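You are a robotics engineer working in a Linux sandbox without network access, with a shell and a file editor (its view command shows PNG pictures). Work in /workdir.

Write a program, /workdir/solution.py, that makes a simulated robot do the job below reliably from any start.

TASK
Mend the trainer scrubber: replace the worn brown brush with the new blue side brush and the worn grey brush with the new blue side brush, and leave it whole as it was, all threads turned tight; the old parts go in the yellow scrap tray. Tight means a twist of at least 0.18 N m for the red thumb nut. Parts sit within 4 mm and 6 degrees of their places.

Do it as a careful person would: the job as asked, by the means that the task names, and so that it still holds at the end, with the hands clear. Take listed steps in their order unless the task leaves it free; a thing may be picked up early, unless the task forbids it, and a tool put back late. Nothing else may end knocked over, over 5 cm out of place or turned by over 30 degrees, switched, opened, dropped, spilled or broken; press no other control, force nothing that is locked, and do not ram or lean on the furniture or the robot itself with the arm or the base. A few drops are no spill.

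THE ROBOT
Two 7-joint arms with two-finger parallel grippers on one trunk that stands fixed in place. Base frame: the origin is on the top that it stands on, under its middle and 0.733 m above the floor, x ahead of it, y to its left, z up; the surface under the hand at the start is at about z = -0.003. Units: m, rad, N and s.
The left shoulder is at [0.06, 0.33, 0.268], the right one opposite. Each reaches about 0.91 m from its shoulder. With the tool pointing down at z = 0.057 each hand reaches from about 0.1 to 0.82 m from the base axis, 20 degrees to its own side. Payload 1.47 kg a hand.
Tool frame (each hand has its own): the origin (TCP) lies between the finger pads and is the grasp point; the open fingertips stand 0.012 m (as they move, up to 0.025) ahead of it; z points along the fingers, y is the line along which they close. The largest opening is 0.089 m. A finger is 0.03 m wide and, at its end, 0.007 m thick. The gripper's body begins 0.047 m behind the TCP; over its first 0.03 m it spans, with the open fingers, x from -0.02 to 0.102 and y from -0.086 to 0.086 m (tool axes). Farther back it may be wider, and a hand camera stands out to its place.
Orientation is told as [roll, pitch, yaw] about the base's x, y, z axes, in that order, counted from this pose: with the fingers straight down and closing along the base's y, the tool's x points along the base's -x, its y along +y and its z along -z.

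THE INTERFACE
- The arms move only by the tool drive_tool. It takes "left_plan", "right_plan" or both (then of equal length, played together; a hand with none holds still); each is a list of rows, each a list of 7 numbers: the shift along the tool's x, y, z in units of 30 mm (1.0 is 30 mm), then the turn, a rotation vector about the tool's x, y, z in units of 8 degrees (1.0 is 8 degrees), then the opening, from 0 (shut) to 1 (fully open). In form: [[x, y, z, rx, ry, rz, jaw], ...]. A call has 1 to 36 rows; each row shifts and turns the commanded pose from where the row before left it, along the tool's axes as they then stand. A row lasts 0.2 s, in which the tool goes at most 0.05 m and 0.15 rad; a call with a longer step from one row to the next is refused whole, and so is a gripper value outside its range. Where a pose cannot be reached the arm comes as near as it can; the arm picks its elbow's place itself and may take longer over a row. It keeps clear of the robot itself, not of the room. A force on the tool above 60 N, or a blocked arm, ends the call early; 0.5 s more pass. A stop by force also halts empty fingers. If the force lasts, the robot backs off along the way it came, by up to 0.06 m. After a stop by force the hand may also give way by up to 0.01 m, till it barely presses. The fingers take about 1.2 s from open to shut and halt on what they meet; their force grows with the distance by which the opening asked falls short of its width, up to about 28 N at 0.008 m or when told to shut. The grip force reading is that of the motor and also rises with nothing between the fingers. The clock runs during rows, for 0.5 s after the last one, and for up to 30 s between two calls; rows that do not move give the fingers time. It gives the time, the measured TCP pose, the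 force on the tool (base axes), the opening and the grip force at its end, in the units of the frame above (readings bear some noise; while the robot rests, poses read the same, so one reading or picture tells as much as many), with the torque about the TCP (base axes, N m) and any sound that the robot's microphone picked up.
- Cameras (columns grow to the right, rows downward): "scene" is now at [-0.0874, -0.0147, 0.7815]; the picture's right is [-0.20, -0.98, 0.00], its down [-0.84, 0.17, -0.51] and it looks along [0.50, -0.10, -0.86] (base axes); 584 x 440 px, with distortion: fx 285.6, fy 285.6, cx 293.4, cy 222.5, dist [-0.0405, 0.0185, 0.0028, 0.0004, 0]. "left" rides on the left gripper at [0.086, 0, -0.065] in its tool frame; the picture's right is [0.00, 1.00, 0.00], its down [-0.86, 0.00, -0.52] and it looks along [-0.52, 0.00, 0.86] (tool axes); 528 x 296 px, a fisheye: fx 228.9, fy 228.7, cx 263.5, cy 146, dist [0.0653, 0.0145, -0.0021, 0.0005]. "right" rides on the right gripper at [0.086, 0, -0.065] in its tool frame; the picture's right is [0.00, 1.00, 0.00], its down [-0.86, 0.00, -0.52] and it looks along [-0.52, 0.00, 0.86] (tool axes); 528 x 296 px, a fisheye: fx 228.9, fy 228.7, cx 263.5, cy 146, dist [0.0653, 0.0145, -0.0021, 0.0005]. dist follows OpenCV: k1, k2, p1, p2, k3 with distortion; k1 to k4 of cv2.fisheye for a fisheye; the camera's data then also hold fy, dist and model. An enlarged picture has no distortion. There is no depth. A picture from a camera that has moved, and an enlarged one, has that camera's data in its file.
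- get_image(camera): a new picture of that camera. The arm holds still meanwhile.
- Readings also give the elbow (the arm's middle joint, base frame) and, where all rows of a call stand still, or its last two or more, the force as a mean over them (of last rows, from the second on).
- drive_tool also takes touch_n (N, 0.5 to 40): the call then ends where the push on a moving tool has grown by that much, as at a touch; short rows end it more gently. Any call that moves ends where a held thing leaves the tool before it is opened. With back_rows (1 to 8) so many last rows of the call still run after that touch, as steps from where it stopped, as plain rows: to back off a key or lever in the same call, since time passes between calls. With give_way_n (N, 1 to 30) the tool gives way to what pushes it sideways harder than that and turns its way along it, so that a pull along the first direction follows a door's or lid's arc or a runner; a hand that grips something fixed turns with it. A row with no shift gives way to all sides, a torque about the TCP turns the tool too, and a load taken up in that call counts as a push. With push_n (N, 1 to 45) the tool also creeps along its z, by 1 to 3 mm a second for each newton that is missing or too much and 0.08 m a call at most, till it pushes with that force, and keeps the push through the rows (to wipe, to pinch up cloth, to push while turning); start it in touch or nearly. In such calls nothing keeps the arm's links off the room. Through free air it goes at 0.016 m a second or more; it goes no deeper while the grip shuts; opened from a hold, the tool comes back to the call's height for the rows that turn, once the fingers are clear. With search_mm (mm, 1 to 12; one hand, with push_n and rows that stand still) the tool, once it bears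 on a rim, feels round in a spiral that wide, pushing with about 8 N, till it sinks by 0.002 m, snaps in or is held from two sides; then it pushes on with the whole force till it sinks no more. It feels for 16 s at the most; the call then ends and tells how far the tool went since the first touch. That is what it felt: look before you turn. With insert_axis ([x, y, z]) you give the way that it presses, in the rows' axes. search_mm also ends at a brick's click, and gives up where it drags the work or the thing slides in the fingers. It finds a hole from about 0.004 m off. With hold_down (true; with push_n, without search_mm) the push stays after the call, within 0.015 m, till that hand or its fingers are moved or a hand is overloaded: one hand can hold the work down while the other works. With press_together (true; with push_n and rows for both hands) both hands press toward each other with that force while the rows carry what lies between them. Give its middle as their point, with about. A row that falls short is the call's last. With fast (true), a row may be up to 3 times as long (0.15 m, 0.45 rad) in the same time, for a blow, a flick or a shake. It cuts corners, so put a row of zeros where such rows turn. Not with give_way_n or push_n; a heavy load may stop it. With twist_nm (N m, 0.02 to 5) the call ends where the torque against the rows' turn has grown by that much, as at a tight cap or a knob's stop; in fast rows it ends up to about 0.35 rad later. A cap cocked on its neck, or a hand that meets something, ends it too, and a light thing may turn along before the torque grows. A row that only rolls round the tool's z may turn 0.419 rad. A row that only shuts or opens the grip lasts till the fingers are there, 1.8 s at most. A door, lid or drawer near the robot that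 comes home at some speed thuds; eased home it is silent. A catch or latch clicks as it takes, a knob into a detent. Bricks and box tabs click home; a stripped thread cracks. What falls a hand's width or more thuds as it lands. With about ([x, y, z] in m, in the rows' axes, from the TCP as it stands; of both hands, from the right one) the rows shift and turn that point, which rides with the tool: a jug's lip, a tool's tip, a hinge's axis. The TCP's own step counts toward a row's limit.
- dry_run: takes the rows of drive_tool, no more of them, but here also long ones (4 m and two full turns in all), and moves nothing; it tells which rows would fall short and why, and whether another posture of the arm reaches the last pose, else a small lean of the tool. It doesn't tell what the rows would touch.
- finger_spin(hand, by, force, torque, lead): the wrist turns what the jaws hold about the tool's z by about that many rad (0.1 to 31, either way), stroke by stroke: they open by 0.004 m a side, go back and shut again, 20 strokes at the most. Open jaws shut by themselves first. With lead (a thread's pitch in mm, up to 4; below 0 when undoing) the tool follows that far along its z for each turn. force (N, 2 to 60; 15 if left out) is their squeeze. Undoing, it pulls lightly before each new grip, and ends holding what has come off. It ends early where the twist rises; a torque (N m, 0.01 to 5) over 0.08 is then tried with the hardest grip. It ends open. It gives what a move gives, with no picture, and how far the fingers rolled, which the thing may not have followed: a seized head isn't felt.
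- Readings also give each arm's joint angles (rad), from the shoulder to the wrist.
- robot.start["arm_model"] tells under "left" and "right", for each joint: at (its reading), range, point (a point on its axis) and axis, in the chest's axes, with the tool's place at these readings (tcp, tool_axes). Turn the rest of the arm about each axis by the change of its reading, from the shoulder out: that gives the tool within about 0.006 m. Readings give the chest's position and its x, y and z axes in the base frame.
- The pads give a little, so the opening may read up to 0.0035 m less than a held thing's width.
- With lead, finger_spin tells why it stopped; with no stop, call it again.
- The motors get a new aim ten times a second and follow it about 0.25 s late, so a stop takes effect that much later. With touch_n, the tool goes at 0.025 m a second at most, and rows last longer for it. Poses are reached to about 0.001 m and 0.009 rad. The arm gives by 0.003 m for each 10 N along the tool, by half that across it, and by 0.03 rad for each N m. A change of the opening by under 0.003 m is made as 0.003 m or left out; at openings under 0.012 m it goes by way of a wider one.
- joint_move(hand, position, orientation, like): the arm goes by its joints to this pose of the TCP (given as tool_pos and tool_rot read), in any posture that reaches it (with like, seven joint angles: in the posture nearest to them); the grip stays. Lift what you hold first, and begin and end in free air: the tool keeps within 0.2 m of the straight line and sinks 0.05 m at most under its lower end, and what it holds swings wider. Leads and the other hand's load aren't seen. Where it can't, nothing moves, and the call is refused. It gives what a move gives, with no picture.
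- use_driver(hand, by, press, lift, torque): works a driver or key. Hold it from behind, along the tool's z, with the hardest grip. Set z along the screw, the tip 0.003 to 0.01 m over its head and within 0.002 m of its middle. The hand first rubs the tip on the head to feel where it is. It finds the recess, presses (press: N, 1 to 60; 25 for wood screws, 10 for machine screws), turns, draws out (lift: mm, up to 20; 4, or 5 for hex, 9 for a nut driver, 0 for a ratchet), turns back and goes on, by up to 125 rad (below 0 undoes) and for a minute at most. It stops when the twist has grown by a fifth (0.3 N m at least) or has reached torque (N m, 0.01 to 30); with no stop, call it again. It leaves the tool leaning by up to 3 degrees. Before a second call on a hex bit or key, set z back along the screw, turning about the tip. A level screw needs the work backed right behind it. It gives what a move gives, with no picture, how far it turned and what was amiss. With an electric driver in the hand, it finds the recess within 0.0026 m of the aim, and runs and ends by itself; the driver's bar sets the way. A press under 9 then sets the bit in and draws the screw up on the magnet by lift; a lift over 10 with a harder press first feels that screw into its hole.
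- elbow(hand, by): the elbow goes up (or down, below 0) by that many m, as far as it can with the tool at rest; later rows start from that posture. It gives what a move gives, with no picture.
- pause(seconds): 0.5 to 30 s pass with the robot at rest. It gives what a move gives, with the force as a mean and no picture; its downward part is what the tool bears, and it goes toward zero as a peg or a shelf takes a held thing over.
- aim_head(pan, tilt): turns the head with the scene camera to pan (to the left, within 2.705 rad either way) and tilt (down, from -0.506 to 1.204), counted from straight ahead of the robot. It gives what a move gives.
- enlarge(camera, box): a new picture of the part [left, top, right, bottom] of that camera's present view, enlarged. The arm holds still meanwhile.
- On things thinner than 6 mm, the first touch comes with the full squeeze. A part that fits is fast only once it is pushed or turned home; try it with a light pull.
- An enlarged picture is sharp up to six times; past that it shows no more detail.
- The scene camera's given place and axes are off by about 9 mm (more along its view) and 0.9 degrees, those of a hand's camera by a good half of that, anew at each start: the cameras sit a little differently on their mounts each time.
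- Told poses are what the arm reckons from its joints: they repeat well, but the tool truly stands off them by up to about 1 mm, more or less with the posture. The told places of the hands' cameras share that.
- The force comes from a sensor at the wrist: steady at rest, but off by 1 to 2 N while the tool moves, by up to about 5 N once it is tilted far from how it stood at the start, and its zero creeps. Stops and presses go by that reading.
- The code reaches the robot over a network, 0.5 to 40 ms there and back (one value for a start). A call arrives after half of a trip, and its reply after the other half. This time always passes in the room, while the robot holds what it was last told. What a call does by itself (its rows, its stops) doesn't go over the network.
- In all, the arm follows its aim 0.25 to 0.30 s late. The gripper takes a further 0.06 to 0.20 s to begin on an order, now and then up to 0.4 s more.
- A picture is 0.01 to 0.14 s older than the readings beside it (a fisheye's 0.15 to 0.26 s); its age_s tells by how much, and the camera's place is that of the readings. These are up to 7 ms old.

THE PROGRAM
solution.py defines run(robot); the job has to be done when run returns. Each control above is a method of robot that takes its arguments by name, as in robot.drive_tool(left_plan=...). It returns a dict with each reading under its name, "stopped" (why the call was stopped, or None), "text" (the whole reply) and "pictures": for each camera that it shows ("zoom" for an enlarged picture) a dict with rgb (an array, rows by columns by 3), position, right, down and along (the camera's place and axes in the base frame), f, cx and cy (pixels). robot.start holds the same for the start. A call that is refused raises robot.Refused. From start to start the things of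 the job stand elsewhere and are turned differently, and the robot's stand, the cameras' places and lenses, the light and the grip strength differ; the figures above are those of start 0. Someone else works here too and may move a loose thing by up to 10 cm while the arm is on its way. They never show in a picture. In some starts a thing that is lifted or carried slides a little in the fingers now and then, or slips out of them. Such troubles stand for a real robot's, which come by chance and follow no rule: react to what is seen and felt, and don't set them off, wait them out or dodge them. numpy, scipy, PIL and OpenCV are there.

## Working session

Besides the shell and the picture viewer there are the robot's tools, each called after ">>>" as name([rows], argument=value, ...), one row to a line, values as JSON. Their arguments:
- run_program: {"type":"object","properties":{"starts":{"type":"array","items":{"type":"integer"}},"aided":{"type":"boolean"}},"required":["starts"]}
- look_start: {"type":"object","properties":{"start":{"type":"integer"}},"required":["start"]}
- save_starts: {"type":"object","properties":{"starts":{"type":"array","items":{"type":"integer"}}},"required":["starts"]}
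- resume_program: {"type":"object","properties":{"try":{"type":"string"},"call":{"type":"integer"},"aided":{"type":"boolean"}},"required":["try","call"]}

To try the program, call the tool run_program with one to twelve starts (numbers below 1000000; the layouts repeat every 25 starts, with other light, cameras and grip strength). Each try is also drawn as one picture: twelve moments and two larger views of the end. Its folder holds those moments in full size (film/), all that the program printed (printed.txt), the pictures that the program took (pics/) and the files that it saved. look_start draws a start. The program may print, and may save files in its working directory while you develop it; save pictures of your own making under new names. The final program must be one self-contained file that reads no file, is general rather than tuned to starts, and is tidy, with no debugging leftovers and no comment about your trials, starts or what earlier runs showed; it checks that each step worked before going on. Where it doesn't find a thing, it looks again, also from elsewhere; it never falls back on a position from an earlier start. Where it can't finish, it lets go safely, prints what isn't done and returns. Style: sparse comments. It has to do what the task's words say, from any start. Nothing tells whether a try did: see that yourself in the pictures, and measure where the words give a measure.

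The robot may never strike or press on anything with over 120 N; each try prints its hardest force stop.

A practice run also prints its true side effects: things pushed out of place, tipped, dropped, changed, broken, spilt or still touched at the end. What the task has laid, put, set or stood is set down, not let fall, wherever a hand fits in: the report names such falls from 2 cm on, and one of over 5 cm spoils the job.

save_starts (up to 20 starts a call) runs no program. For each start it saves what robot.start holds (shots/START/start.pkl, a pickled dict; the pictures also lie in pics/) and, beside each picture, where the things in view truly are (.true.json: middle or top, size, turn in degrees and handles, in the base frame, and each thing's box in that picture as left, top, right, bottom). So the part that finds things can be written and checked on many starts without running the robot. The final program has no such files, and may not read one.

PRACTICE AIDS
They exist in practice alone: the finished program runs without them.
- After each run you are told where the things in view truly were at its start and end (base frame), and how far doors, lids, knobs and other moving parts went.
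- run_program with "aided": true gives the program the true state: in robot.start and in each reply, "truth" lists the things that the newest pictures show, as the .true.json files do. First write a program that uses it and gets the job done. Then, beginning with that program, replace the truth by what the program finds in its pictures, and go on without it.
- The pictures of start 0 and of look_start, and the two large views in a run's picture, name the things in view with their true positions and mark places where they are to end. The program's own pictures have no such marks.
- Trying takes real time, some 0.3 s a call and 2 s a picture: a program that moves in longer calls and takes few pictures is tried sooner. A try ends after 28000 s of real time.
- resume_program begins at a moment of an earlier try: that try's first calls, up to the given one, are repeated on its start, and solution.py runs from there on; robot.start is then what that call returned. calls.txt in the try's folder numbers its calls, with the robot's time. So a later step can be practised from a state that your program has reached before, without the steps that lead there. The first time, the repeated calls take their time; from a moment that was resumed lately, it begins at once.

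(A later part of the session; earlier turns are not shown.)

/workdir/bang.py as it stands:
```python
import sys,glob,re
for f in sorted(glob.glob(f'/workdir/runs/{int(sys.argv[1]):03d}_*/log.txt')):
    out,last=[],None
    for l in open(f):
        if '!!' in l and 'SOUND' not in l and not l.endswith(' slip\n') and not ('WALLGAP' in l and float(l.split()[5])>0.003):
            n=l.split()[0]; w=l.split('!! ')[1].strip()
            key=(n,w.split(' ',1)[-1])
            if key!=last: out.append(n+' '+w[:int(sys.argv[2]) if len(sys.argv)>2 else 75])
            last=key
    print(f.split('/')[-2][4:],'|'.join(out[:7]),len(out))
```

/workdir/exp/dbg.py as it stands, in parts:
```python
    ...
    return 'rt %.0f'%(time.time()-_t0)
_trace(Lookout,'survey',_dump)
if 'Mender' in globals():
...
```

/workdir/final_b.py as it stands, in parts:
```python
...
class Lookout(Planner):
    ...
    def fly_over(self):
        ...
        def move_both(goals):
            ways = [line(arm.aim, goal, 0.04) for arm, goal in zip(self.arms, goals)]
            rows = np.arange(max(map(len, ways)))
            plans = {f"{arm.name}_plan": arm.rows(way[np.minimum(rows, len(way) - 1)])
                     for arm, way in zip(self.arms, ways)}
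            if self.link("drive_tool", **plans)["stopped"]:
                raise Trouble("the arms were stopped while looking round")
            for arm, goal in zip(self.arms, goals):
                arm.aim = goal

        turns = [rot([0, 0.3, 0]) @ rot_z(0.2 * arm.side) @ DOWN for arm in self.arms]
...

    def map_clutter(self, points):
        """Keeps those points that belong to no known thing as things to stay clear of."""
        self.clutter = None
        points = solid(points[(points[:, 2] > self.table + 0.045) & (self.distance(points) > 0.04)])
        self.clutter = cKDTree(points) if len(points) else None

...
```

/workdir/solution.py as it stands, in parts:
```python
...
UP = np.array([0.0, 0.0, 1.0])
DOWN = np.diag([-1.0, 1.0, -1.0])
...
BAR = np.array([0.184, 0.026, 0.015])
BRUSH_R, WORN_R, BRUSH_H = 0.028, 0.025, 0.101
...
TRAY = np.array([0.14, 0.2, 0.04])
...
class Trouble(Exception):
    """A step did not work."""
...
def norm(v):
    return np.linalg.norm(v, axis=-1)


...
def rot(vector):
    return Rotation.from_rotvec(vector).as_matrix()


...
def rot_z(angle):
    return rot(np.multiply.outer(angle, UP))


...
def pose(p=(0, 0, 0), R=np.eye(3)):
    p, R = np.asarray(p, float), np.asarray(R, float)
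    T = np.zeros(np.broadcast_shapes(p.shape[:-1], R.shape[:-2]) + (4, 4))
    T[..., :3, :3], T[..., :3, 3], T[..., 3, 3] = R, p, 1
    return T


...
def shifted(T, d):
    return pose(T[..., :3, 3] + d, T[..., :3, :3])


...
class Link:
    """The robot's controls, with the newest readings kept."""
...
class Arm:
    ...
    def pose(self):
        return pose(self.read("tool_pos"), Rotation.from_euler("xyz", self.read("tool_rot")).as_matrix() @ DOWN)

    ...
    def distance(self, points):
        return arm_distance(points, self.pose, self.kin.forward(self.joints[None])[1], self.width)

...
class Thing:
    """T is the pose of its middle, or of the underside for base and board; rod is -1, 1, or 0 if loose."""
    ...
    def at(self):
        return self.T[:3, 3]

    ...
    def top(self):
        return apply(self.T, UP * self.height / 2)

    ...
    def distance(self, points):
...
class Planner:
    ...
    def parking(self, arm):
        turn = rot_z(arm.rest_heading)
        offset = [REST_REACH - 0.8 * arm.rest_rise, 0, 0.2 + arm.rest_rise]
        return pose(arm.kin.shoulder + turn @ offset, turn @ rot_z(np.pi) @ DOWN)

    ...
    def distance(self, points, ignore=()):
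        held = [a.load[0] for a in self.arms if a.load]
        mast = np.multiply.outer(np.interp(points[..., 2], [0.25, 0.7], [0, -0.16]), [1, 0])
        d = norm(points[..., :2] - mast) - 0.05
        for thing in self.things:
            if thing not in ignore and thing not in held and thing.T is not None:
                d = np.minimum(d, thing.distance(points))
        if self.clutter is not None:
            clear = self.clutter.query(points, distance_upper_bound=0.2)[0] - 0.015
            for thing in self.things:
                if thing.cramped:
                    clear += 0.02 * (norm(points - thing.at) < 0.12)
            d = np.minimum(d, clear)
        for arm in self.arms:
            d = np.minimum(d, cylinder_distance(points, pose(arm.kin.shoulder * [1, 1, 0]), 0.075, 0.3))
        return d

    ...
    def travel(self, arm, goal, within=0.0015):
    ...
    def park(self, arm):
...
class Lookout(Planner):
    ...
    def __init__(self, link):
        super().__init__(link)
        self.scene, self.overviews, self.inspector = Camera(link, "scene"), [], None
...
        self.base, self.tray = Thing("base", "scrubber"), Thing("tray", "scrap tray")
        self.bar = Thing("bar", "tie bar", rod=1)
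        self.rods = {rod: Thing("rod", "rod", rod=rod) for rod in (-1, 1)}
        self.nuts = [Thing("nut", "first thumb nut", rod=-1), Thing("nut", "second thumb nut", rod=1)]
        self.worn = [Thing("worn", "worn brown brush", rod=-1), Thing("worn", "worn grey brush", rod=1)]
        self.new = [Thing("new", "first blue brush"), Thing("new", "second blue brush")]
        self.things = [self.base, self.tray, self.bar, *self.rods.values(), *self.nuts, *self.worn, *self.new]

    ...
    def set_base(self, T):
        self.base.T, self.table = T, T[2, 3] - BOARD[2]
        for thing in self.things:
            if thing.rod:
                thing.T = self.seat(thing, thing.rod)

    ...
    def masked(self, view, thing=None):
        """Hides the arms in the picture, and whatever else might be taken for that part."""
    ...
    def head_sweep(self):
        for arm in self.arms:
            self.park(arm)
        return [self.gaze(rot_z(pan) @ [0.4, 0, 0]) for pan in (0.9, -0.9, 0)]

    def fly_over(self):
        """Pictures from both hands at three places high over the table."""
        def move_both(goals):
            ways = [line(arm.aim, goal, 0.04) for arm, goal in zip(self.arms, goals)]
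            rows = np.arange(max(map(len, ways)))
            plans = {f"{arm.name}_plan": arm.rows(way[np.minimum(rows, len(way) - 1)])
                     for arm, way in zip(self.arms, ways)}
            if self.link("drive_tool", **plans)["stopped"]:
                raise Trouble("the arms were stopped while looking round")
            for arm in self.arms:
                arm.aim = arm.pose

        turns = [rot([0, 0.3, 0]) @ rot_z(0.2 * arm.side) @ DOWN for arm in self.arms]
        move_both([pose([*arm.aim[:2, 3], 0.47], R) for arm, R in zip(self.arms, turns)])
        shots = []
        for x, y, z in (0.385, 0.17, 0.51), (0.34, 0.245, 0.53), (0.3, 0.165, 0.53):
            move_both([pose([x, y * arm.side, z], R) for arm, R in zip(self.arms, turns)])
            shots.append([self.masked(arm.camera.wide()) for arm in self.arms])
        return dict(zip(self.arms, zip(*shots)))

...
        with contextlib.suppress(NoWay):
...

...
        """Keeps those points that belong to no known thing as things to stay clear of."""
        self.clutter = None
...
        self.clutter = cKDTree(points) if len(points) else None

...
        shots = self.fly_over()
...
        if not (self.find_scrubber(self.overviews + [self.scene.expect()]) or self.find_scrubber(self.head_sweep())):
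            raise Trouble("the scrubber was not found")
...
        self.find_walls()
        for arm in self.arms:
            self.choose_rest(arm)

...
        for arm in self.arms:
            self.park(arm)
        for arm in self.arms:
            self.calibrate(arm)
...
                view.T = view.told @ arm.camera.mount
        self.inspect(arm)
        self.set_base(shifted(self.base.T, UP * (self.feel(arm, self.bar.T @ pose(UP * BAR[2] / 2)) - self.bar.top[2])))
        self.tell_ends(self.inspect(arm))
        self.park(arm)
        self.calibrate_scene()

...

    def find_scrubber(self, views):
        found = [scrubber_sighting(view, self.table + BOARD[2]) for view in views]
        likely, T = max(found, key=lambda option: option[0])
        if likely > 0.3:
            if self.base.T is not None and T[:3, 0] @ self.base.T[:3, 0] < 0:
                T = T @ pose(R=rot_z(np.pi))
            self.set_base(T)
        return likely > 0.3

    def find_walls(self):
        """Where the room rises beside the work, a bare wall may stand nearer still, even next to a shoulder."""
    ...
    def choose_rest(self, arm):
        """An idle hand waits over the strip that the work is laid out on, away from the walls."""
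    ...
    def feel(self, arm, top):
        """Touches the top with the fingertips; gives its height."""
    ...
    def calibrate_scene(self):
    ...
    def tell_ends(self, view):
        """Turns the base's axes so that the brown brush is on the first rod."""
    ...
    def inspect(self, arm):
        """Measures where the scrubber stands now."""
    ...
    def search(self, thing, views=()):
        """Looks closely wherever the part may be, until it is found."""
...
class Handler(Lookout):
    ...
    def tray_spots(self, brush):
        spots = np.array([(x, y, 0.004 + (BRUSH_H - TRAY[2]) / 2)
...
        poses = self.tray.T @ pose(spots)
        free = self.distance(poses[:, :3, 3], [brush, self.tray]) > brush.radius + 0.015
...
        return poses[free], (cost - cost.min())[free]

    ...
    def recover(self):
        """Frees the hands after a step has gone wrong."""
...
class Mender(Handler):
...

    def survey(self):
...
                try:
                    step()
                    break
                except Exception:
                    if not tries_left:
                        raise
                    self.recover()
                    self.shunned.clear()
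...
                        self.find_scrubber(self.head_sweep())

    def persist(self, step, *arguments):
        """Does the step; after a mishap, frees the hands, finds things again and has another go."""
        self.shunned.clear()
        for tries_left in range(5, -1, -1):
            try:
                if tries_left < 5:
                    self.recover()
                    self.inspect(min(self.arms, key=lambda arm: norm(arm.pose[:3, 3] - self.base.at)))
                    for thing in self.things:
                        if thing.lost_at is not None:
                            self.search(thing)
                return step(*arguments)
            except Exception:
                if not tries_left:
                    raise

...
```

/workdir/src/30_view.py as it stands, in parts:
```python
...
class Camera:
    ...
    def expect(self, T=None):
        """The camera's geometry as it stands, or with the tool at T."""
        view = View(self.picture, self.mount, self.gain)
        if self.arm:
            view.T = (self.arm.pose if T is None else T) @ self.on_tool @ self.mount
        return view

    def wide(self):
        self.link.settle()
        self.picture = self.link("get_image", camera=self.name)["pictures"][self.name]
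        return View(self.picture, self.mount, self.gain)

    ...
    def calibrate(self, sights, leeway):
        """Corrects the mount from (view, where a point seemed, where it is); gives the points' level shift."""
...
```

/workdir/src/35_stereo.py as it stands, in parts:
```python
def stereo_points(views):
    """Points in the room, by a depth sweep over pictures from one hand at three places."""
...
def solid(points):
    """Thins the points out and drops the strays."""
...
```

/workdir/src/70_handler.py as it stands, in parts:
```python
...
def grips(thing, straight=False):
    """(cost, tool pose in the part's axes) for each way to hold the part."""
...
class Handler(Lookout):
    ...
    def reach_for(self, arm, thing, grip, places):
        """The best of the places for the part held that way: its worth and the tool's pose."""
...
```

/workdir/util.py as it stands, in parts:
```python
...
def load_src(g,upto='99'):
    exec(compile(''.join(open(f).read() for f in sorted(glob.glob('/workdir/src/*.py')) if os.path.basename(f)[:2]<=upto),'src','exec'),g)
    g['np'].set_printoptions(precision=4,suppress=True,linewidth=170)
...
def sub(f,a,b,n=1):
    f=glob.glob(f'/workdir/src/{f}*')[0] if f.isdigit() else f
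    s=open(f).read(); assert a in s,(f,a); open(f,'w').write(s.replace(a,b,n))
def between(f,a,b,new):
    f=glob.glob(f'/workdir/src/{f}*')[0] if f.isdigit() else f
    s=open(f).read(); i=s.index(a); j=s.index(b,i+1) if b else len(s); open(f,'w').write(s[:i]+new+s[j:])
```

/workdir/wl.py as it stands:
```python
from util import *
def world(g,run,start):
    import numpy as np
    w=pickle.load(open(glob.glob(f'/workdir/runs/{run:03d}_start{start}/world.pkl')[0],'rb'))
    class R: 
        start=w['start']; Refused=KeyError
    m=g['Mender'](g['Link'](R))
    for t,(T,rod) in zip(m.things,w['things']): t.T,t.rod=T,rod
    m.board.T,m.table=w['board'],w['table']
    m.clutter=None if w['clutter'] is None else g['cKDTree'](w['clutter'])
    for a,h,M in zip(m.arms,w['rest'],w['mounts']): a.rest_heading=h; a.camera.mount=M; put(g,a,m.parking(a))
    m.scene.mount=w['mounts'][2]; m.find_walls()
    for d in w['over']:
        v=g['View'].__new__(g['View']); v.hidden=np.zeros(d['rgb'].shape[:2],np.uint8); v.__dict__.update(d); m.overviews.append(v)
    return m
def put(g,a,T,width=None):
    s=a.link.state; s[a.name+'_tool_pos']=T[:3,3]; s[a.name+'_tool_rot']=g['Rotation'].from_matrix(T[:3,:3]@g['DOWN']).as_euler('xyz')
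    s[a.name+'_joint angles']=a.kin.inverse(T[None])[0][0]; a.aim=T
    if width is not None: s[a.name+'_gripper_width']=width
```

```bash
cd /workdir; sed -n 1,22p src/35_stereo.py; cat > /tmp/e.py <<'E'
from util import *
sub('60','''            for arm, goal in zip(self.arms, goals):
                arm.aim = goal
''','''            for arm in self.arms:
                arm.aim = arm.pose
''')
between('60','''    def map_clutter(self, points):''','''    def find_scrubber(''','''    def scan_ahead(self, arm):
        """Adds what the fingers hid from above: the far end of the table."""
        views, rest = [], self.parking(arm)
        with contextlib.suppress(NoWay):
            for x, y in (0, 0.14), (-0.04, 0.065), (-0.085, 0.145):
                self.travel(arm, shifted(rest, [x, -arm.side * y, 0.02]), 0.005)
                views.append(self.masked(arm.camera.wide()))
            self.cloud = np.vstack([self.cloud, stereo_points(views)])

    def map_clutter(self):
        """Keeps those points that belong to no known thing as things to stay clear of."""
        self.clutter = None
        points = solid(self.cloud[(self.cloud[:, 2] > self.table + 0.045) & (self.distance(self.cloud) > 0.04)])
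        self.clutter = cKDTree(points) if len(points) else None

    def look_round(self):
        shots = self.fly_over()
        self.cloud = np.vstack([stereo_points(views) for views in shots.values()])
        self.shots, self.overviews = shots, [view for views in shots.values() for view in views]
        self.map_clutter()
        if not (self.find_scrubber(self.overviews + [self.scene.expect()]) or self.find_scrubber(self.head_sweep())):
            raise Trouble("the scrubber was not found")
        self.map_clutter()
        self.find_walls()
        for arm in self.arms:
            self.choose_rest(arm)

    def measure_scrubber(self):
        for arm in self.arms:
            self.park(arm)
        for arm in self.arms:
            self.calibrate(arm)
            for view in self.shots[arm]:
                view.T = view.told @ arm.camera.mount
        self.inspect(arm)
        self.set_base(shifted(self.base.T, UP * (self.feel(arm, self.bar.T @ pose(UP * BAR[2] / 2)) - self.bar.top[2])))
        self.tell_ends(self.inspect(arm))
        self.park(arm)
        self.calibrate_scene()

    def find_loose_things(self):
        for arm in self.arms:
            self.scan_ahead(arm)
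        self.map_clutter()
        for thing in (self.tray, *self.new):
            self.search(thing, self.overviews)
        self.map_clutter()

''')
sub('60','''        self.base, self.tray = Thing(''','''        self.shots, self.cloud = {}, np.empty((0, 3))
        self.base, self.tray = Thing(''')
sub('80','''    def persist(self''','''    def survey(self):
        for step in self.look_round, self.measure_scrubber, self.find_loose_things:
            for tries_left in 2, 1, 0:
                try:
                    step()
                    break
                except Exception:
                    if not tries_left:
                        raise
                    self.recover()
                    self.shunned.clear()
                    if step == self.measure_scrubber:
                        self.find_scrubber(self.head_sweep())

    def persist(self''')
between('70','''        spots = np.array([(x, y, 0.004 + (BRUSH_H''','''        return poses[free]''','''        spots = np.array([(x, y, 0.004 + (BRUSH_H - TRAY[2]) / 2)
                          for x in (0, -0.022, 0.022) for y in (-0.055, 0.055, -0.015, 0.015)])
        poses = self.tray.T @ pose(spots)
        free = self.distance(poses[:, :3, 3], [brush, self.tray]) > brush.radius + 0.015
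        cost = 5 * np.abs(spots[:, 0]) - 6 * np.abs(spots[:, 1]) - 0.3 * norm(poses[:, :2, 3] - self.base.at[:2])
''')
E
PYTHONPATH=. python /tmp/e.py; sed -n '/def calibrate/,/^def sample/p' src/30_view.py; cat src/*.py exp/dbg.py > solution.py; python -c "import solution"; rm -f log.txt
```

```text
def stereo_points(views):
    """Points in the room, by a depth sweep over pictures from one hand at three places."""
    first = views[0]
    pixels = np.stack(np.meshgrid(*map(np.arange, first.size)), -1)
    rays = first.ray(pixels).astype(np.float32)
    central = (rays @ first.T[:3, 2] > np.cos(1.02)).astype(np.uint8)
    usable = [cv2.erode(central & ~view.hidden, np.ones((17, 17)), borderValue=0) for view in views]

    def mean(image):
        return cv2.blur(image, (9, 9))

    greys = [np.log(cv2.GaussianBlur(v.rgb.mean(2).astype(np.float32), (0, 0), 0.7) + 20) - 4.5 for v in views]
    level = mean(greys[0])
    spread = np.sqrt(np.maximum(mean(greys[0] ** 2) - level ** 2, 1e-6))
    depths = 1 / np.linspace(0.7, 4.2, 72)
    scores = []
    for depth in depths:
        score = np.ones(central.shape, np.float32)
        for view, grey, mask in zip(views[1:], greys[1:], usable[1:]):
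            at = cv2.resize(view.project(first.eye + cv2.resize(rays, None, fx=0.25, fy=0.25) * depth),
                            tuple(first.size)).astype(np.float32)
            moved = cv2.remap(grey, at, None, cv2.INTER_LINEAR)
    def calibrate(self, sights, leeway):
        """Corrects the mount from (view, where a point seemed, where it is); gives the points' level shift."""
        seen = [apply(inv(view.T), seemed) for view, seemed, _ in sights]

        def misfit(u):
            gaps = [u]
            for (view, _, point), q in zip(sights, seen):
                gap = apply(inv(nudged(view.told, u[:6] * spread)), point + np.r_[u[6:] * leeway, 0]) - q
                gaps.append((gap - 0.8 * unit(q) * (gap @ unit(q))) / (0.0002 + 0.001 * norm(q)))
            return np.concatenate(gaps)

        spread = np.repeat([0.007, 0.012], 3)
        fit = least_squares(misfit, np.zeros(8), loss="soft_l1", f_scale=2)
        self.mount = nudged(np.eye(4), fit.x[:6] * spread)
        return np.r_[fit.x[6:] * leeway, 0]


def sample(image, pixels):
```

```bash
cd /workdir; cat > /tmp/e.py <<'E'
from util import *
between('60','''    def fly_over(self):''','''        def move_both''','''    def fly_over(self, lean, places):
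        """Pictures from both hands at those places, high over the table."""
''')
between('60','''        turns = [rot([0, 0.3, 0])''','''            move_both([pose([x, y * arm.side''','''        turns = [rot([0, lean, 0]) @ rot_z(0.2 * arm.side) @ DOWN for arm in self.arms]
        move_both([pose([*arm.aim[:2, 3], max(arm.aim[2, 3], 0.47)], R) for arm, R in zip(self.arms, turns)])
        shots = []
        for x, y, z in places:
''')
between('60','''    def scan_ahead(''','''    def map_clutter(''','')
between('60','''        shots = self.fly_over()''','''        self.map_clutter()''','''        far = self.fly_over(0, [(0.47, 0.17, 0.48), (0.425, 0.245, 0.49), (0.385, 0.165, 0.5)])
        near = self.fly_over(0.27, [(0.385, 0.17, 0.51), (0.34, 0.245, 0.52), (0.3, 0.165, 0.51)])
        self.cloud = np.vstack([stereo_points(views) for views in (*far.values(), *near.values())])
        self.shots = {arm: [*near[arm], far[arm][0]] for arm in self.arms}
        self.overviews = [view for views in self.shots.values() for view in views]
''')
sub('60','''        for arm in self.arms:
            self.scan_ahead(arm)
        self.map_clutter()
''','')
E
PYTHONPATH=. python /tmp/e.py; cat src/*.py > solution.py; python lint.py; cat src/*.py exp/dbg.py > solution.py; python -c "import solution"; rm -f log.txt
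```

```text
unused local bar_edges {'eye'}
unused def run
undefined set()
```

>>> run_program(starts=[210,212,204], aided=true)

```text
start 210: the program ran to its end; ended at 632 s after 321 calls; force stops 0; side effects: none; picture: runs/039_start210/film.png
truly, at the start (base frame, m): trainer scrubber base middle [0.414, 0.026, 0.083], turned 6.0 degrees; silver tie bar middle [0.414, 0.026, 0.137], turned 6.0 degrees; blue side brush middle [0.208, -0.094, 0.059], turned -8.0 degrees; blue side brush middle [0.265, 0.016, 0.059], turned -109.0 degrees; red thumb nut middle [0.342, 0.019, 0.154], turned 67.0 degrees; red thumb nut middle [0.485, 0.034, 0.154], turned -163.0 degrees; worn brown brush middle [0.342, 0.019, 0.077], turned 6.0 degrees; worn grey brush middle [0.485, 0.033, 0.077], turned 5.0 degrees; scrap tray top [0.798, 0.104, 0.0], turned 3.0 degrees; scrubber work board middle [0.403, 0.035, 0.002], turned 6.0 degrees; scrubber leaflet middle [0.64, 0.252, 0.131], turned 86.0 degrees
truly, at the end (base frame, m): trainer scrubber base middle [0.414, 0.026, 0.083], turned 6.0 degrees; silver tie bar middle [0.43, -0.133, 0.004], turned 6.0 degrees; blue side brush middle [0.208, -0.094, 0.059], turned -8.0 degrees; blue side brush middle [0.265, 0.016, 0.059], turned -109.0 degrees; red thumb nut middle [0.355, 0.201, 0.005], turned 129.0 degrees; red thumb nut middle [0.256, 0.191, 0.005], turned -90.0 degrees; worn brown brush middle [0.342, 0.019, 0.077], turned 6.0 degrees; worn grey brush middle [0.486, 0.033, 0.077], turned 5.0 degrees; scrubber leaflet middle [0.645, 0.255, 0.131], turned 88.0 degrees
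Stopped: no hand gets at the worn brown brush. Not done: put the worn brown brush in the tray; fit the first blue brush; put the worn grey brush in the tray; fit the second blue brush; put the tie bar back; screw the first thumb nut on tight; screw the second thumb nut on tight.

start 212: the program ran to its end; ended at 1059 s after 651 calls; force stops 0; side effects: none; picture: runs/039_start212/film.png
truly, at the start (base frame, m): trainer scrubber base middle [0.282, 0.156, 0.077], turned -89.0 degrees; silver tie bar middle [0.282, 0.156, 0.131], turned -89.0 degrees; blue side brush middle [0.234, 0.35, 0.053], turned -89.0 degrees; blue side brush middle [0.369, 0.37, 0.053], turned -14.0 degrees; red thumb nut middle [0.281, 0.228, 0.147], turned -89.0 degrees; red thumb nut middle [0.283, 0.084, 0.147], turned -89.0 degrees; worn brown brush middle [0.281, 0.228, 0.071], turned -89.0 degrees; worn grey brush middle [0.283, 0.084, 0.071], turned -89.0 degrees; scrap tray top [0.328, -0.239, -0.005], turned -104.0 degrees; scrubber leaflet middle [0.562, 0.065, 0.123], turned -86.0 degrees; scrubber work board middle [0.291, 0.166, -0.003], turned -89.0 degrees; yellow scrap tray middle [0.328, -0.239, 0.011], turned -104.0 degrees
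truly, at the end (base frame, m): trainer scrubber base middle [0.281, 0.155, 0.077], turned -89.0 degrees; silver tie bar middle [0.28, 0.155, 0.131], turned -89.0 degrees; blue side brush middle [0.28, 0.227, 0.071], turned -129.0 degrees; blue side brush middle [0.282, 0.083, 0.071], turned -69.0 degrees; red thumb nut middle [0.28, 0.227, 0.147], turned 168.0 degrees; red thumb nut middle [0.282, 0.083, 0.147], turned -168.0 degrees; worn brown brush middle [0.381, -0.254, 0.045], turned -122.0 degrees; worn grey brush middle [0.274, -0.226, 0.045], turned -118.0 degrees
The scrubber is mended.

start 204: the program ran to its end; ended at 1003 s after 650 calls; force stops 0; side effects: none; picture: runs/039_start204/film.png
truly, at the start (base frame, m): trainer scrubber base middle [0.499, 0.07, 0.085], turned 7.0 degrees; silver tie bar middle [0.499, 0.07, 0.139], turned 7.0 degrees; blue side brush middle [0.287, -0.056, 0.061], turned 89.0 degrees; blue side brush middle [0.351, -0.141, 0.025], turned 178.0 degrees; red thumb nut middle [0.428, 0.062, 0.156], turned -8.0 degrees; red thumb nut middle [0.571, 0.078, 0.155], turned -166.0 degrees; worn brown brush middle [0.428, 0.062, 0.079], turned 7.0 degrees; worn grey brush middle [0.571, 0.078, 0.079], turned 7.0 degrees; scrap tray top [0.877, 0.156, 0.002], turned 4.0 degrees; scrubber leaflet middle [0.392, 0.33, 0.131], turned 12.0 degrees; scrubber work board middle [0.488, 0.079, 0.004], turned 7.0 degrees
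truly, at the end (base frame, m): trainer scrubber base middle [0.499, 0.07, 0.085], turned 6.0 degrees; silver tie bar middle [0.499, 0.069, 0.139], turned 7.0 degrees; blue side brush middle [0.427, 0.062, 0.079], turned 127.0 degrees; blue side brush middle [0.571, 0.078, 0.079], turned 157.0 degrees; red thumb nut middle [0.427, 0.062, 0.155], turned 21.0 degrees; red thumb nut middle [0.57, 0.078, 0.155], turned 110.0 degrees; worn brown brush middle [0.852, 0.21, 0.053], turned -41.0 degrees; worn grey brush middle [0.861, 0.1, 0.053], turned 4.0 degrees; scrap tray top [0.877, 0.156, 0.002], turned 4.0 degrees; scrubber leaflet middle [0.392, 0.33, 0.131], turned 12.0 degrees
The scrubber is mended.
```

```bash
cd /workdir; python bang.py 39 90; grep -h "find_walls" runs/039_start*/log.txt | grep "<" | cut -c1-160
```

```text
start204 472 travel a part slipped out of the left hand 1
start210 283 fetch no hand gets at the worn brown brush|290 fetch no hand gets at the worn brown brush|297 fetch no hand gets at the worn brown brush|304 fetch no hand gets at the worn brown brush|311 fetch no hand gets at the worn brown brush|318 fetch no hand gets at the worn brown brush 6
start212  0
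26 19s  < find_walls  = None [(array([-0.1037,  0.9946,  0.    ]), np.float64(0.462557514600378)), (array([ 0.1037, -0.9946, -0.    ]), np.float64(1.29297563338
26 20s  < find_walls  = None [(array([-0.0867,  0.9962,  0.    ]), np.float64(0.45352888861614327)), (array([ 0.0867, -0.9962, -0.    ]), np.float64(1.295941643
26 19s  < find_walls  = None [(array([ 0.9998,  0.0179, -0.    ]), np.float64(0.7151518007921497))]
```

```bash
cd /workdir; cat > t_t.py <<'E'
from wl import *
load_src(globals())
np.set_printoptions(precision=3,suppress=True)
m=world(globals(),39,210); print('tray',m.tray.at,np.degrees(np.arctan2(m.tray.T[1,0],m.tray.T[0,0])))
c=m.clutter.data; k=c[(c[:,0]>0.55)&(c[:,0]<1)&(c[:,1]>-0.25)&(c[:,1]<0.09)]; print(len(k),k.min(0),k.max(0))
for t in m.nuts+[m.bar]: t.rod=0; t.T=pose([0.3,-0.2,0])
b=m.worn[0]
for tray in m.tray.T, pose([0.798,0.104,m.tray.at[2]],rot_z(0.05)):
  m.tray.T=tray
  for cost,g in grips(b)[:1]+grips(b)[1::2]:
    out=[]
    for p in [(0,-0.055),(0.022,-0.055),(0.035,-0.065),(-0.035,-0.065),(0.022,-0.015),(0.022,0.015),(0.035,0)]:
        T=tray@pose([*p,0.004+(BRUSH_H-TRAY[2])/2]) if tray[0,0]>0 else tray@pose([-p[0],-p[1],0.004+(BRUSH_H-TRAY[2])/2])
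        out.append(m.reach_for(m.arms[1],b,g,(T[None],0))[0])
    print(round(cost,2),np.array(out))
E
python t_t.py
```

```text
Traceback (most recent call last):
  File "/workdir/t_t.py", line 4, in <module>
    m=world(globals(),39,210); print('tray',m.tray.at,np.degrees(np.arctan2(m.tray.T[1,0],m.tray.T[0,0])))
  File "/workdir/wl.py", line 4, in world
    w=pickle.load(open(glob.glob(f'/workdir/runs/{run:03d}_start{start}/world.pkl')[0],'rb'))
                       ~~~~~~~~~~~~~~~~~~~~~~~~~~~~~~~~~~~~~~~~~~~~~~~~~~~~~~~~~~~~^^^
IndexError: list index out of range
```

```bash
cd /workdir; sed -i "s/^_trace(Lookout,'survey',_dump)/_trace(Mender,'survey',_dump)/" exp/dbg.py; cat src/*.py exp/dbg.py > solution.py; cat >> solution.py <<'E'
def run(robot): Mender(Link(robot)).survey()
E
python -c "import solution"; rm -f log.txt
```

```text
(no output)
```

>>> run_program(starts=[210], aided=true)

```text
start 210: the program ran to its end; ended at 181 s after 127 calls; force stops 0; side effects: none; picture: runs/040_start210/film.png
truly, at the start (base frame, m): trainer scrubber base middle [0.414, 0.026, 0.083], turned 6.0 degrees; silver tie bar middle [0.414, 0.026, 0.137], turned 6.0 degrees; blue side brush middle [0.208, -0.094, 0.059], turned -8.0 degrees; blue side brush middle [0.265, 0.016, 0.059], turned -109.0 degrees; red thumb nut middle [0.342, 0.019, 0.154], turned 67.0 degrees; red thumb nut middle [0.485, 0.034, 0.154], turned -163.0 degrees; worn brown brush middle [0.342, 0.019, 0.077], turned 6.0 degrees; worn grey brush middle [0.485, 0.033, 0.077], turned 5.0 degrees; scrap tray top [0.798, 0.104, 0.0], turned 3.0 degrees; scrubber work board middle [0.403, 0.035, 0.002], turned 6.0 degrees; scrubber leaflet middle [0.64, 0.252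, 0.131], turned 86.0 degrees
truly, at the end (base frame, m): trainer scrubber base middle [0.414, 0.026, 0.083], turned 6.0 degrees; silver tie bar middle [0.414, 0.027, 0.137], turned 6.0 degrees; blue side brush middle [0.208, -0.094, 0.059], turned -8.0 degrees; blue side brush middle [0.265, 0.016, 0.059], turned -109.0 degrees; red thumb nut middle [0.342, 0.019, 0.154], turned 67.0 degrees; red thumb nut middle [0.485, 0.034, 0.154], turned -163.0 degrees; worn brown brush middle [0.342, 0.019, 0.077], turned 6.0 degrees; worn grey brush middle [0.486, 0.033, 0.077], turned 5.0 degrees; scrubber work board middle [0.403, 0.035, 0.002], turned 6.0 degrees; scrubber leaflet middle [0.645, 0.25, 0.131], turned 88.0 degrees
```

```bash
cd /workdir; sed -i 's/,39,210/,40,210/' t_t.py; python t_t.py
```

```text
tray [0.806 0.101 0.016] 0.8604826336197611
161 [0.552 0.024 0.132] [0.732 0.084 0.24 ]
0 [-inf -inf -inf -inf -inf -inf -inf]
0.2 [-inf -inf -inf -inf -inf -inf -inf]
0.3 [-inf -inf -inf -inf -inf -inf -inf]
0.37 [-inf -inf -inf -inf -inf -inf -inf]
0.43 [0.709 0.612 0.466 0.422  -inf  -inf  -inf]
0.5 [0.758 0.432 0.521 0.578  -inf  -inf  -inf]
0 [-inf -inf -inf -inf -inf -inf -inf]
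0.2 [-inf -inf -inf -inf -inf -inf -inf]
0.3 [-inf -inf -inf -inf -inf -inf -inf]
0.37 [0.344  -inf  -inf  -inf  -inf  -inf  -inf]
0.43 [0.587 0.586 0.505 0.401  -inf  -inf  -inf]
0.5 [0.644 0.498 0.588 0.568  -inf  -inf  -inf]
```

```bash
cd /workdir && cat src/*.py > solution.py && python lint.py; python -c "import solution"; wc -l solution.py src/*.py; ls
```

```text
unused local bar_edges {'eye'}
unused def run
undefined set()
  2076 solution.py
   131 src/10_geom.py
   197 src/20_arm.py
   135 src/30_view.py
    43 src/35_stereo.py
   130 src/40_colour.py
   211 src/45_edges.py
   234 src/50_world.py
   446 src/60_lookout.py
   362 src/70_handler.py
   187 src/80_job.py
  4152 total
bang.py
ds_load.pkl
ds_load.py
exp
final_a.py
final_b.py
lint.py
lv.py
mkres.py
mont.py
pc.py
pics
runs
shots
sol_dbg.py
solution.py
src
src_bak_018
src_bak_031
st_load.py
start0
t_b.py
t_cal.py
t_cal2.py
t_find.py
t_i.py
t_ik.py
t_lay.py
t_load.py
t_ly.py
t_mask.py
t_n.py
t_plan.py
t_r.py
t_st.py
t_sz.py
t_t.py
t_tex.py
t_w.py
tab.py
util.py
wl.py
```

>>> run_program(starts=[215,216,217,218,219,220])

```text
start 215: the program ran to its end; ended at 941 s after 612 calls; force stops 0; side effects: none; picture: runs/041_start215/film.png
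truly, at the start (base frame, m): trainer scrubber base middle [0.466, 0.042, 0.081], turned 5.0 degrees; silver tie bar middle [0.466, 0.042, 0.135], turned 5.0 degrees; blue side brush middle [0.229, -0.068, 0.057], turned 112.0 degrees; blue side brush middle [0.268, 0.035, 0.057], turned -75.0 degrees; red thumb nut middle [0.394, 0.037, 0.151], turned 5.0 degrees; red thumb nut middle [0.538, 0.048, 0.153], turned -118.0 degrees; worn brown brush middle [0.394, 0.037, 0.075], turned 5.0 degrees; worn grey brush middle [0.538, 0.048, 0.075], turned 5.0 degrees; scrap tray top [0.826, 0.112, -0.002], turned 19.0 degrees; scrubber leaflet middle [0.502, 0.488, 0.119], turned -2.0 degrees
truly, at the end (base frame, m): trainer scrubber base middle [0.466, 0.042, 0.081], turned 5.0 degrees; silver tie bar middle [0.467, 0.042, 0.135], turned 4.0 degrees; blue side brush middle [0.395, 0.036, 0.075], turned 127.0 degrees; blue side brush middle [0.538, 0.048, 0.075], turned -88.0 degrees; red thumb nut middle [0.395, 0.036, 0.151], turned -68.0 degrees; red thumb nut middle [0.538, 0.048, 0.151], turned 13.0 degrees; worn brown brush middle [0.788, 0.158, 0.049], turned -26.0 degrees; worn grey brush middle [0.846, 0.058, 0.049], turned -41.0 degrees; scrap tray top [0.826, 0.112, -0.002], turned 19.0 degrees; scrubber leaflet middle [0.502, 0.488, 0.119], turned -2.0 degrees
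The scrubber is mended.

start 216: the program ran to its end; ended at 920 s after 601 calls; force stops 0; side effects: none; picture: runs/041_start216/film.png
truly, at the start (base frame, m): trainer scrubber base middle [0.487, 0.014, 0.086], turned 1.0 degrees; silver tie bar middle [0.487, 0.014, 0.14], turned 1.0 degrees; blue side brush middle [0.278, -0.128, 0.05], turned -127.0 degrees; blue side brush middle [0.319, 0.034, 0.062], turned -173.0 degrees; red thumb nut middle [0.415, 0.013, 0.159], turned -49.0 degrees; red thumb nut middle [0.559, 0.016, 0.157], turned 153.0 degrees; worn brown brush middle [0.415, 0.013, 0.08], turned 1.0 degrees; worn grey brush middle [0.559, 0.016, 0.08], turned 1.0 degrees; scrap tray top [0.877, 0.03, 0.004], turned -20.0 degrees; scrubber leaflet middle [0.534, 0.305, 0.133], turned 0.0 degrees; scrubber work board middle [0.477, 0.024, 0.006], turned 1.0 degrees
truly, at the end (base frame, m): trainer scrubber base middle [0.487, 0.014, 0.086], turned 1.0 degrees; silver tie bar middle [0.488, 0.014, 0.14], turned 1.0 degrees; blue side brush middle [0.416, 0.012, 0.08], turned -102.0 degrees; blue side brush middle [0.559, 0.016, 0.08], turned 81.0 degrees; red thumb nut middle [0.415, 0.012, 0.156], turned 98.0 degrees; red thumb nut middle [0.559, 0.016, 0.156], turned 66.0 degrees; worn brown brush middle [0.841, -0.016, 0.054], turned 9.0 degrees; worn grey brush middle [0.884, 0.093, 0.054], turned -19.0 degrees; scrap tray top [0.877, 0.03, 0.004], turned -20.0 degrees; scrubber leaflet middle [0.532, 0.306, 0.133], turned -1.0 degrees
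The scrubber is mended.

start 217: the program ran to its end; ended at 920 s after 593 calls; force stops 0; side effects: none; picture: runs/041_start217/film.png
truly, at the start (base frame, m): trainer scrubber base middle [0.312, -0.155, 0.078], turned -40.0 degrees; silver tie bar middle [0.312, -0.155, 0.132], turned -40.0 degrees; blue side brush middle [0.101, -0.037, 0.054], turned -165.0 degrees; blue side brush middle [0.177, 0.013, 0.054], turned -116.0 degrees; red thumb nut middle [0.257, -0.108, 0.149], turned 43.0 degrees; red thumb nut middle [0.367, -0.201, 0.149], turned -117.0 degrees; worn brown brush middle [0.257, -0.108, 0.072], turned -40.0 degrees; worn grey brush middle [0.367, -0.201, 0.072], turned -40.0 degrees; scrap tray top [0.625, -0.372, -0.005], turned -13.0 degrees; scrubber leaflet middle [0.523, 0.038, 0.124], turned -39.0 degrees; scrubber work board middle [0.31, -0.141, -0.003], turned -40.0 degrees
truly, at the end (base frame, m): trainer scrubber base middle [0.311, -0.154, 0.078], turned -40.0 degrees; silver tie bar middle [0.311, -0.154, 0.132], turned -40.0 degrees; blue side brush middle [0.367, -0.2, 0.072], turned -145.0 degrees; blue side brush middle [0.256, -0.107, 0.072], turned -71.0 degrees; red thumb nut middle [0.256, -0.107, 0.148], turned -178.0 degrees; red thumb nut middle [0.366, -0.2, 0.148], turned -101.0 degrees; worn brown brush middle [0.613, -0.425, 0.046], turned -101.0 degrees; worn grey brush middle [0.636, -0.318, 0.046], turned -42.0 degrees; scrap tray top [0.625, -0.372, -0.005], turned -13.0 degrees; scrubber leaflet middle [0.523, 0.038, 0.124], turned -39.0 degrees
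The scrubber is mended.

start 218: the program ran to its end; ended at 115 s after 84 calls; force stops 0; side effects: none; picture: runs/041_start218/film.png
truly, at the start (base frame, m): trainer scrubber base middle [0.465, 0.018, 0.077], turned 0.0 degrees; silver tie bar middle [0.465, 0.018, 0.131], turned 0.0 degrees; blue side brush middle [0.249, -0.122, 0.041], turned 116.0 degrees; blue side brush middle [0.468, -0.076, 0.053], turned -72.0 degrees; red thumb nut middle [0.393, 0.018, 0.147], turned 0.0 degrees; red thumb nut middle [0.537, 0.018, 0.149], turned -72.0 degrees; worn brown brush middle [0.393, 0.018, 0.071], turned 0.0 degrees; worn grey brush middle [0.537, 0.018, 0.071], turned 0.0 degrees; scrap tray top [0.835, 0.001, -0.005], turned -13.0 degrees; scrubber leaflet middle [0.55, 0.295, 0.123], turned -5.0 degrees; scrubber work board middle [0.455, 0.028, -0.003], turned 0.0 degrees
truly, at the end (base frame, m): trainer scrubber base middle [0.465, 0.018, 0.077], turned 0.0 degrees; silver tie bar middle [0.465, 0.018, 0.131], turned 0.0 degrees; blue side brush middle [0.249, -0.122, 0.041], turned 116.0 degrees; blue side brush middle [0.468, -0.076, 0.053], turned -72.0 degrees; red thumb nut middle [0.393, 0.018, 0.147], turned 0.0 degrees; red thumb nut middle [0.537, 0.018, 0.149], turned -72.0 degrees; worn brown brush middle [0.393, 0.018, 0.071], turned 0.0 degrees; worn grey brush middle [0.537, 0.018, 0.071], turned 0.0 degrees; scrap tray top [0.835, 0.001, -0.005], turned -13.0 degrees; scrubber leaflet middle [0.55, 0.295, 0.123], turned -5.0 degrees
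Stopped: there is no clear way for the left arm. Not done: undo the first thumb nut; undo the second thumb nut; take off the tie bar; put the worn brown brush in the tray; fit the first blue brush; put the worn grey brush in the tray; fit the second blue brush; put the tie bar back; screw the first thumb nut on tight; screw the second thumb nut on tight.

start 219: the program ran to its end; ended at 948 s after 623 calls; force stops 0; side effects: none; picture: runs/041_start219/film.png
truly, at the start (base frame, m): trainer scrubber base middle [0.35, 0.147, 0.086], turned -92.0 degrees; silver tie bar middle [0.35, 0.147, 0.14], turned -92.0 degrees; blue side brush middle [0.288, 0.376, 0.062], turned -173.0 degrees; blue side brush middle [0.419, 0.356, 0.062], turned -20.0 degrees; red thumb nut middle [0.352, 0.219, 0.156], turned -92.0 degrees; red thumb nut middle [0.348, 0.075, 0.158], turned -102.0 degrees; worn brown brush middle [0.352, 0.219, 0.08], turned -92.0 degrees; worn grey brush middle [0.348, 0.075, 0.08], turned -92.0 degrees; scrap tray top [0.355, -0.239, 0.004], turned -88.0 degrees; scrubber work board middle [0.36, 0.157, 0.006], turned -92.0 degrees; scrubber leaflet middle [0.625, 0.187, 0.132], turned -89.0 degrees
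truly, at the end (base frame, m): trainer scrubber base middle [0.351, 0.147, 0.086], turned -92.0 degrees; silver tie bar middle [0.35, 0.146, 0.14], turned -91.0 degrees; blue side brush middle [0.352, 0.219, 0.08], turned 153.0 degrees; blue side brush middle [0.348, 0.074, 0.08], turned -77.0 degrees; red thumb nut middle [0.353, 0.219, 0.156], turned -166.0 degrees; red thumb nut middle [0.348, 0.075, 0.156], turned -79.0 degrees; worn brown brush middle [0.3, -0.24, 0.054], turned -149.0 degrees; worn grey brush middle [0.409, -0.237, 0.054], turned -103.0 degrees; scrap tray top [0.355, -0.239, 0.004], turned -88.0 degrees; scrubber leaflet middle [0.625, 0.187, 0.132], turned -89.0 degrees
The scrubber is mended.

start 220: the program ran to its end; ended at 923 s after 611 calls; force stops 0; side effects: none; picture: runs/041_start220/film.png
truly, at the start (base frame, m): trainer scrubber base middle [0.403, 0.035, 0.078], turned 3.0 degrees; silver tie bar middle [0.403, 0.035, 0.132], turned 3.0 degrees; blue side brush middle [0.193, -0.04, 0.054], turned 89.0 degrees; blue side brush middle [0.187, 0.101, 0.054], turned 107.0 degrees; red thumb nut middle [0.331, 0.031, 0.149], turned -108.0 degrees; red thumb nut middle [0.475, 0.039, 0.148], turned 3.0 degrees; worn brown brush middle [0.331, 0.031, 0.072], turned 3.0 degrees; worn grey brush middle [0.475, 0.039, 0.072], turned 3.0 degrees; scrap tray top [0.789, 0.054, -0.004], turned -17.0 degrees; scrubber work board middle [0.392, 0.045, -0.002], turned 3.0 degrees
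truly, at the end (base frame, m): trainer scrubber base middle [0.403, 0.035, 0.078], turned 3.0 degrees; silver tie bar middle [0.404, 0.035, 0.132], turned 4.0 degrees; blue side brush middle [0.331, 0.031, 0.072], turned 68.0 degrees; blue side brush middle [0.475, 0.04, 0.072], turned 94.0 degrees; red thumb nut middle [0.331, 0.031, 0.148], turned -89.0 degrees; red thumb nut middle [0.475, 0.04, 0.148], turned -74.0 degrees; worn brown brush middle [0.772, -0.001, 0.046], turned -57.0 degrees; worn grey brush middle [0.804, 0.107, 0.046], turned 103.0 degrees; scrap tray top [0.789, 0.054, -0.004], turned -17.0 degrees
The scrubber is mended.
```

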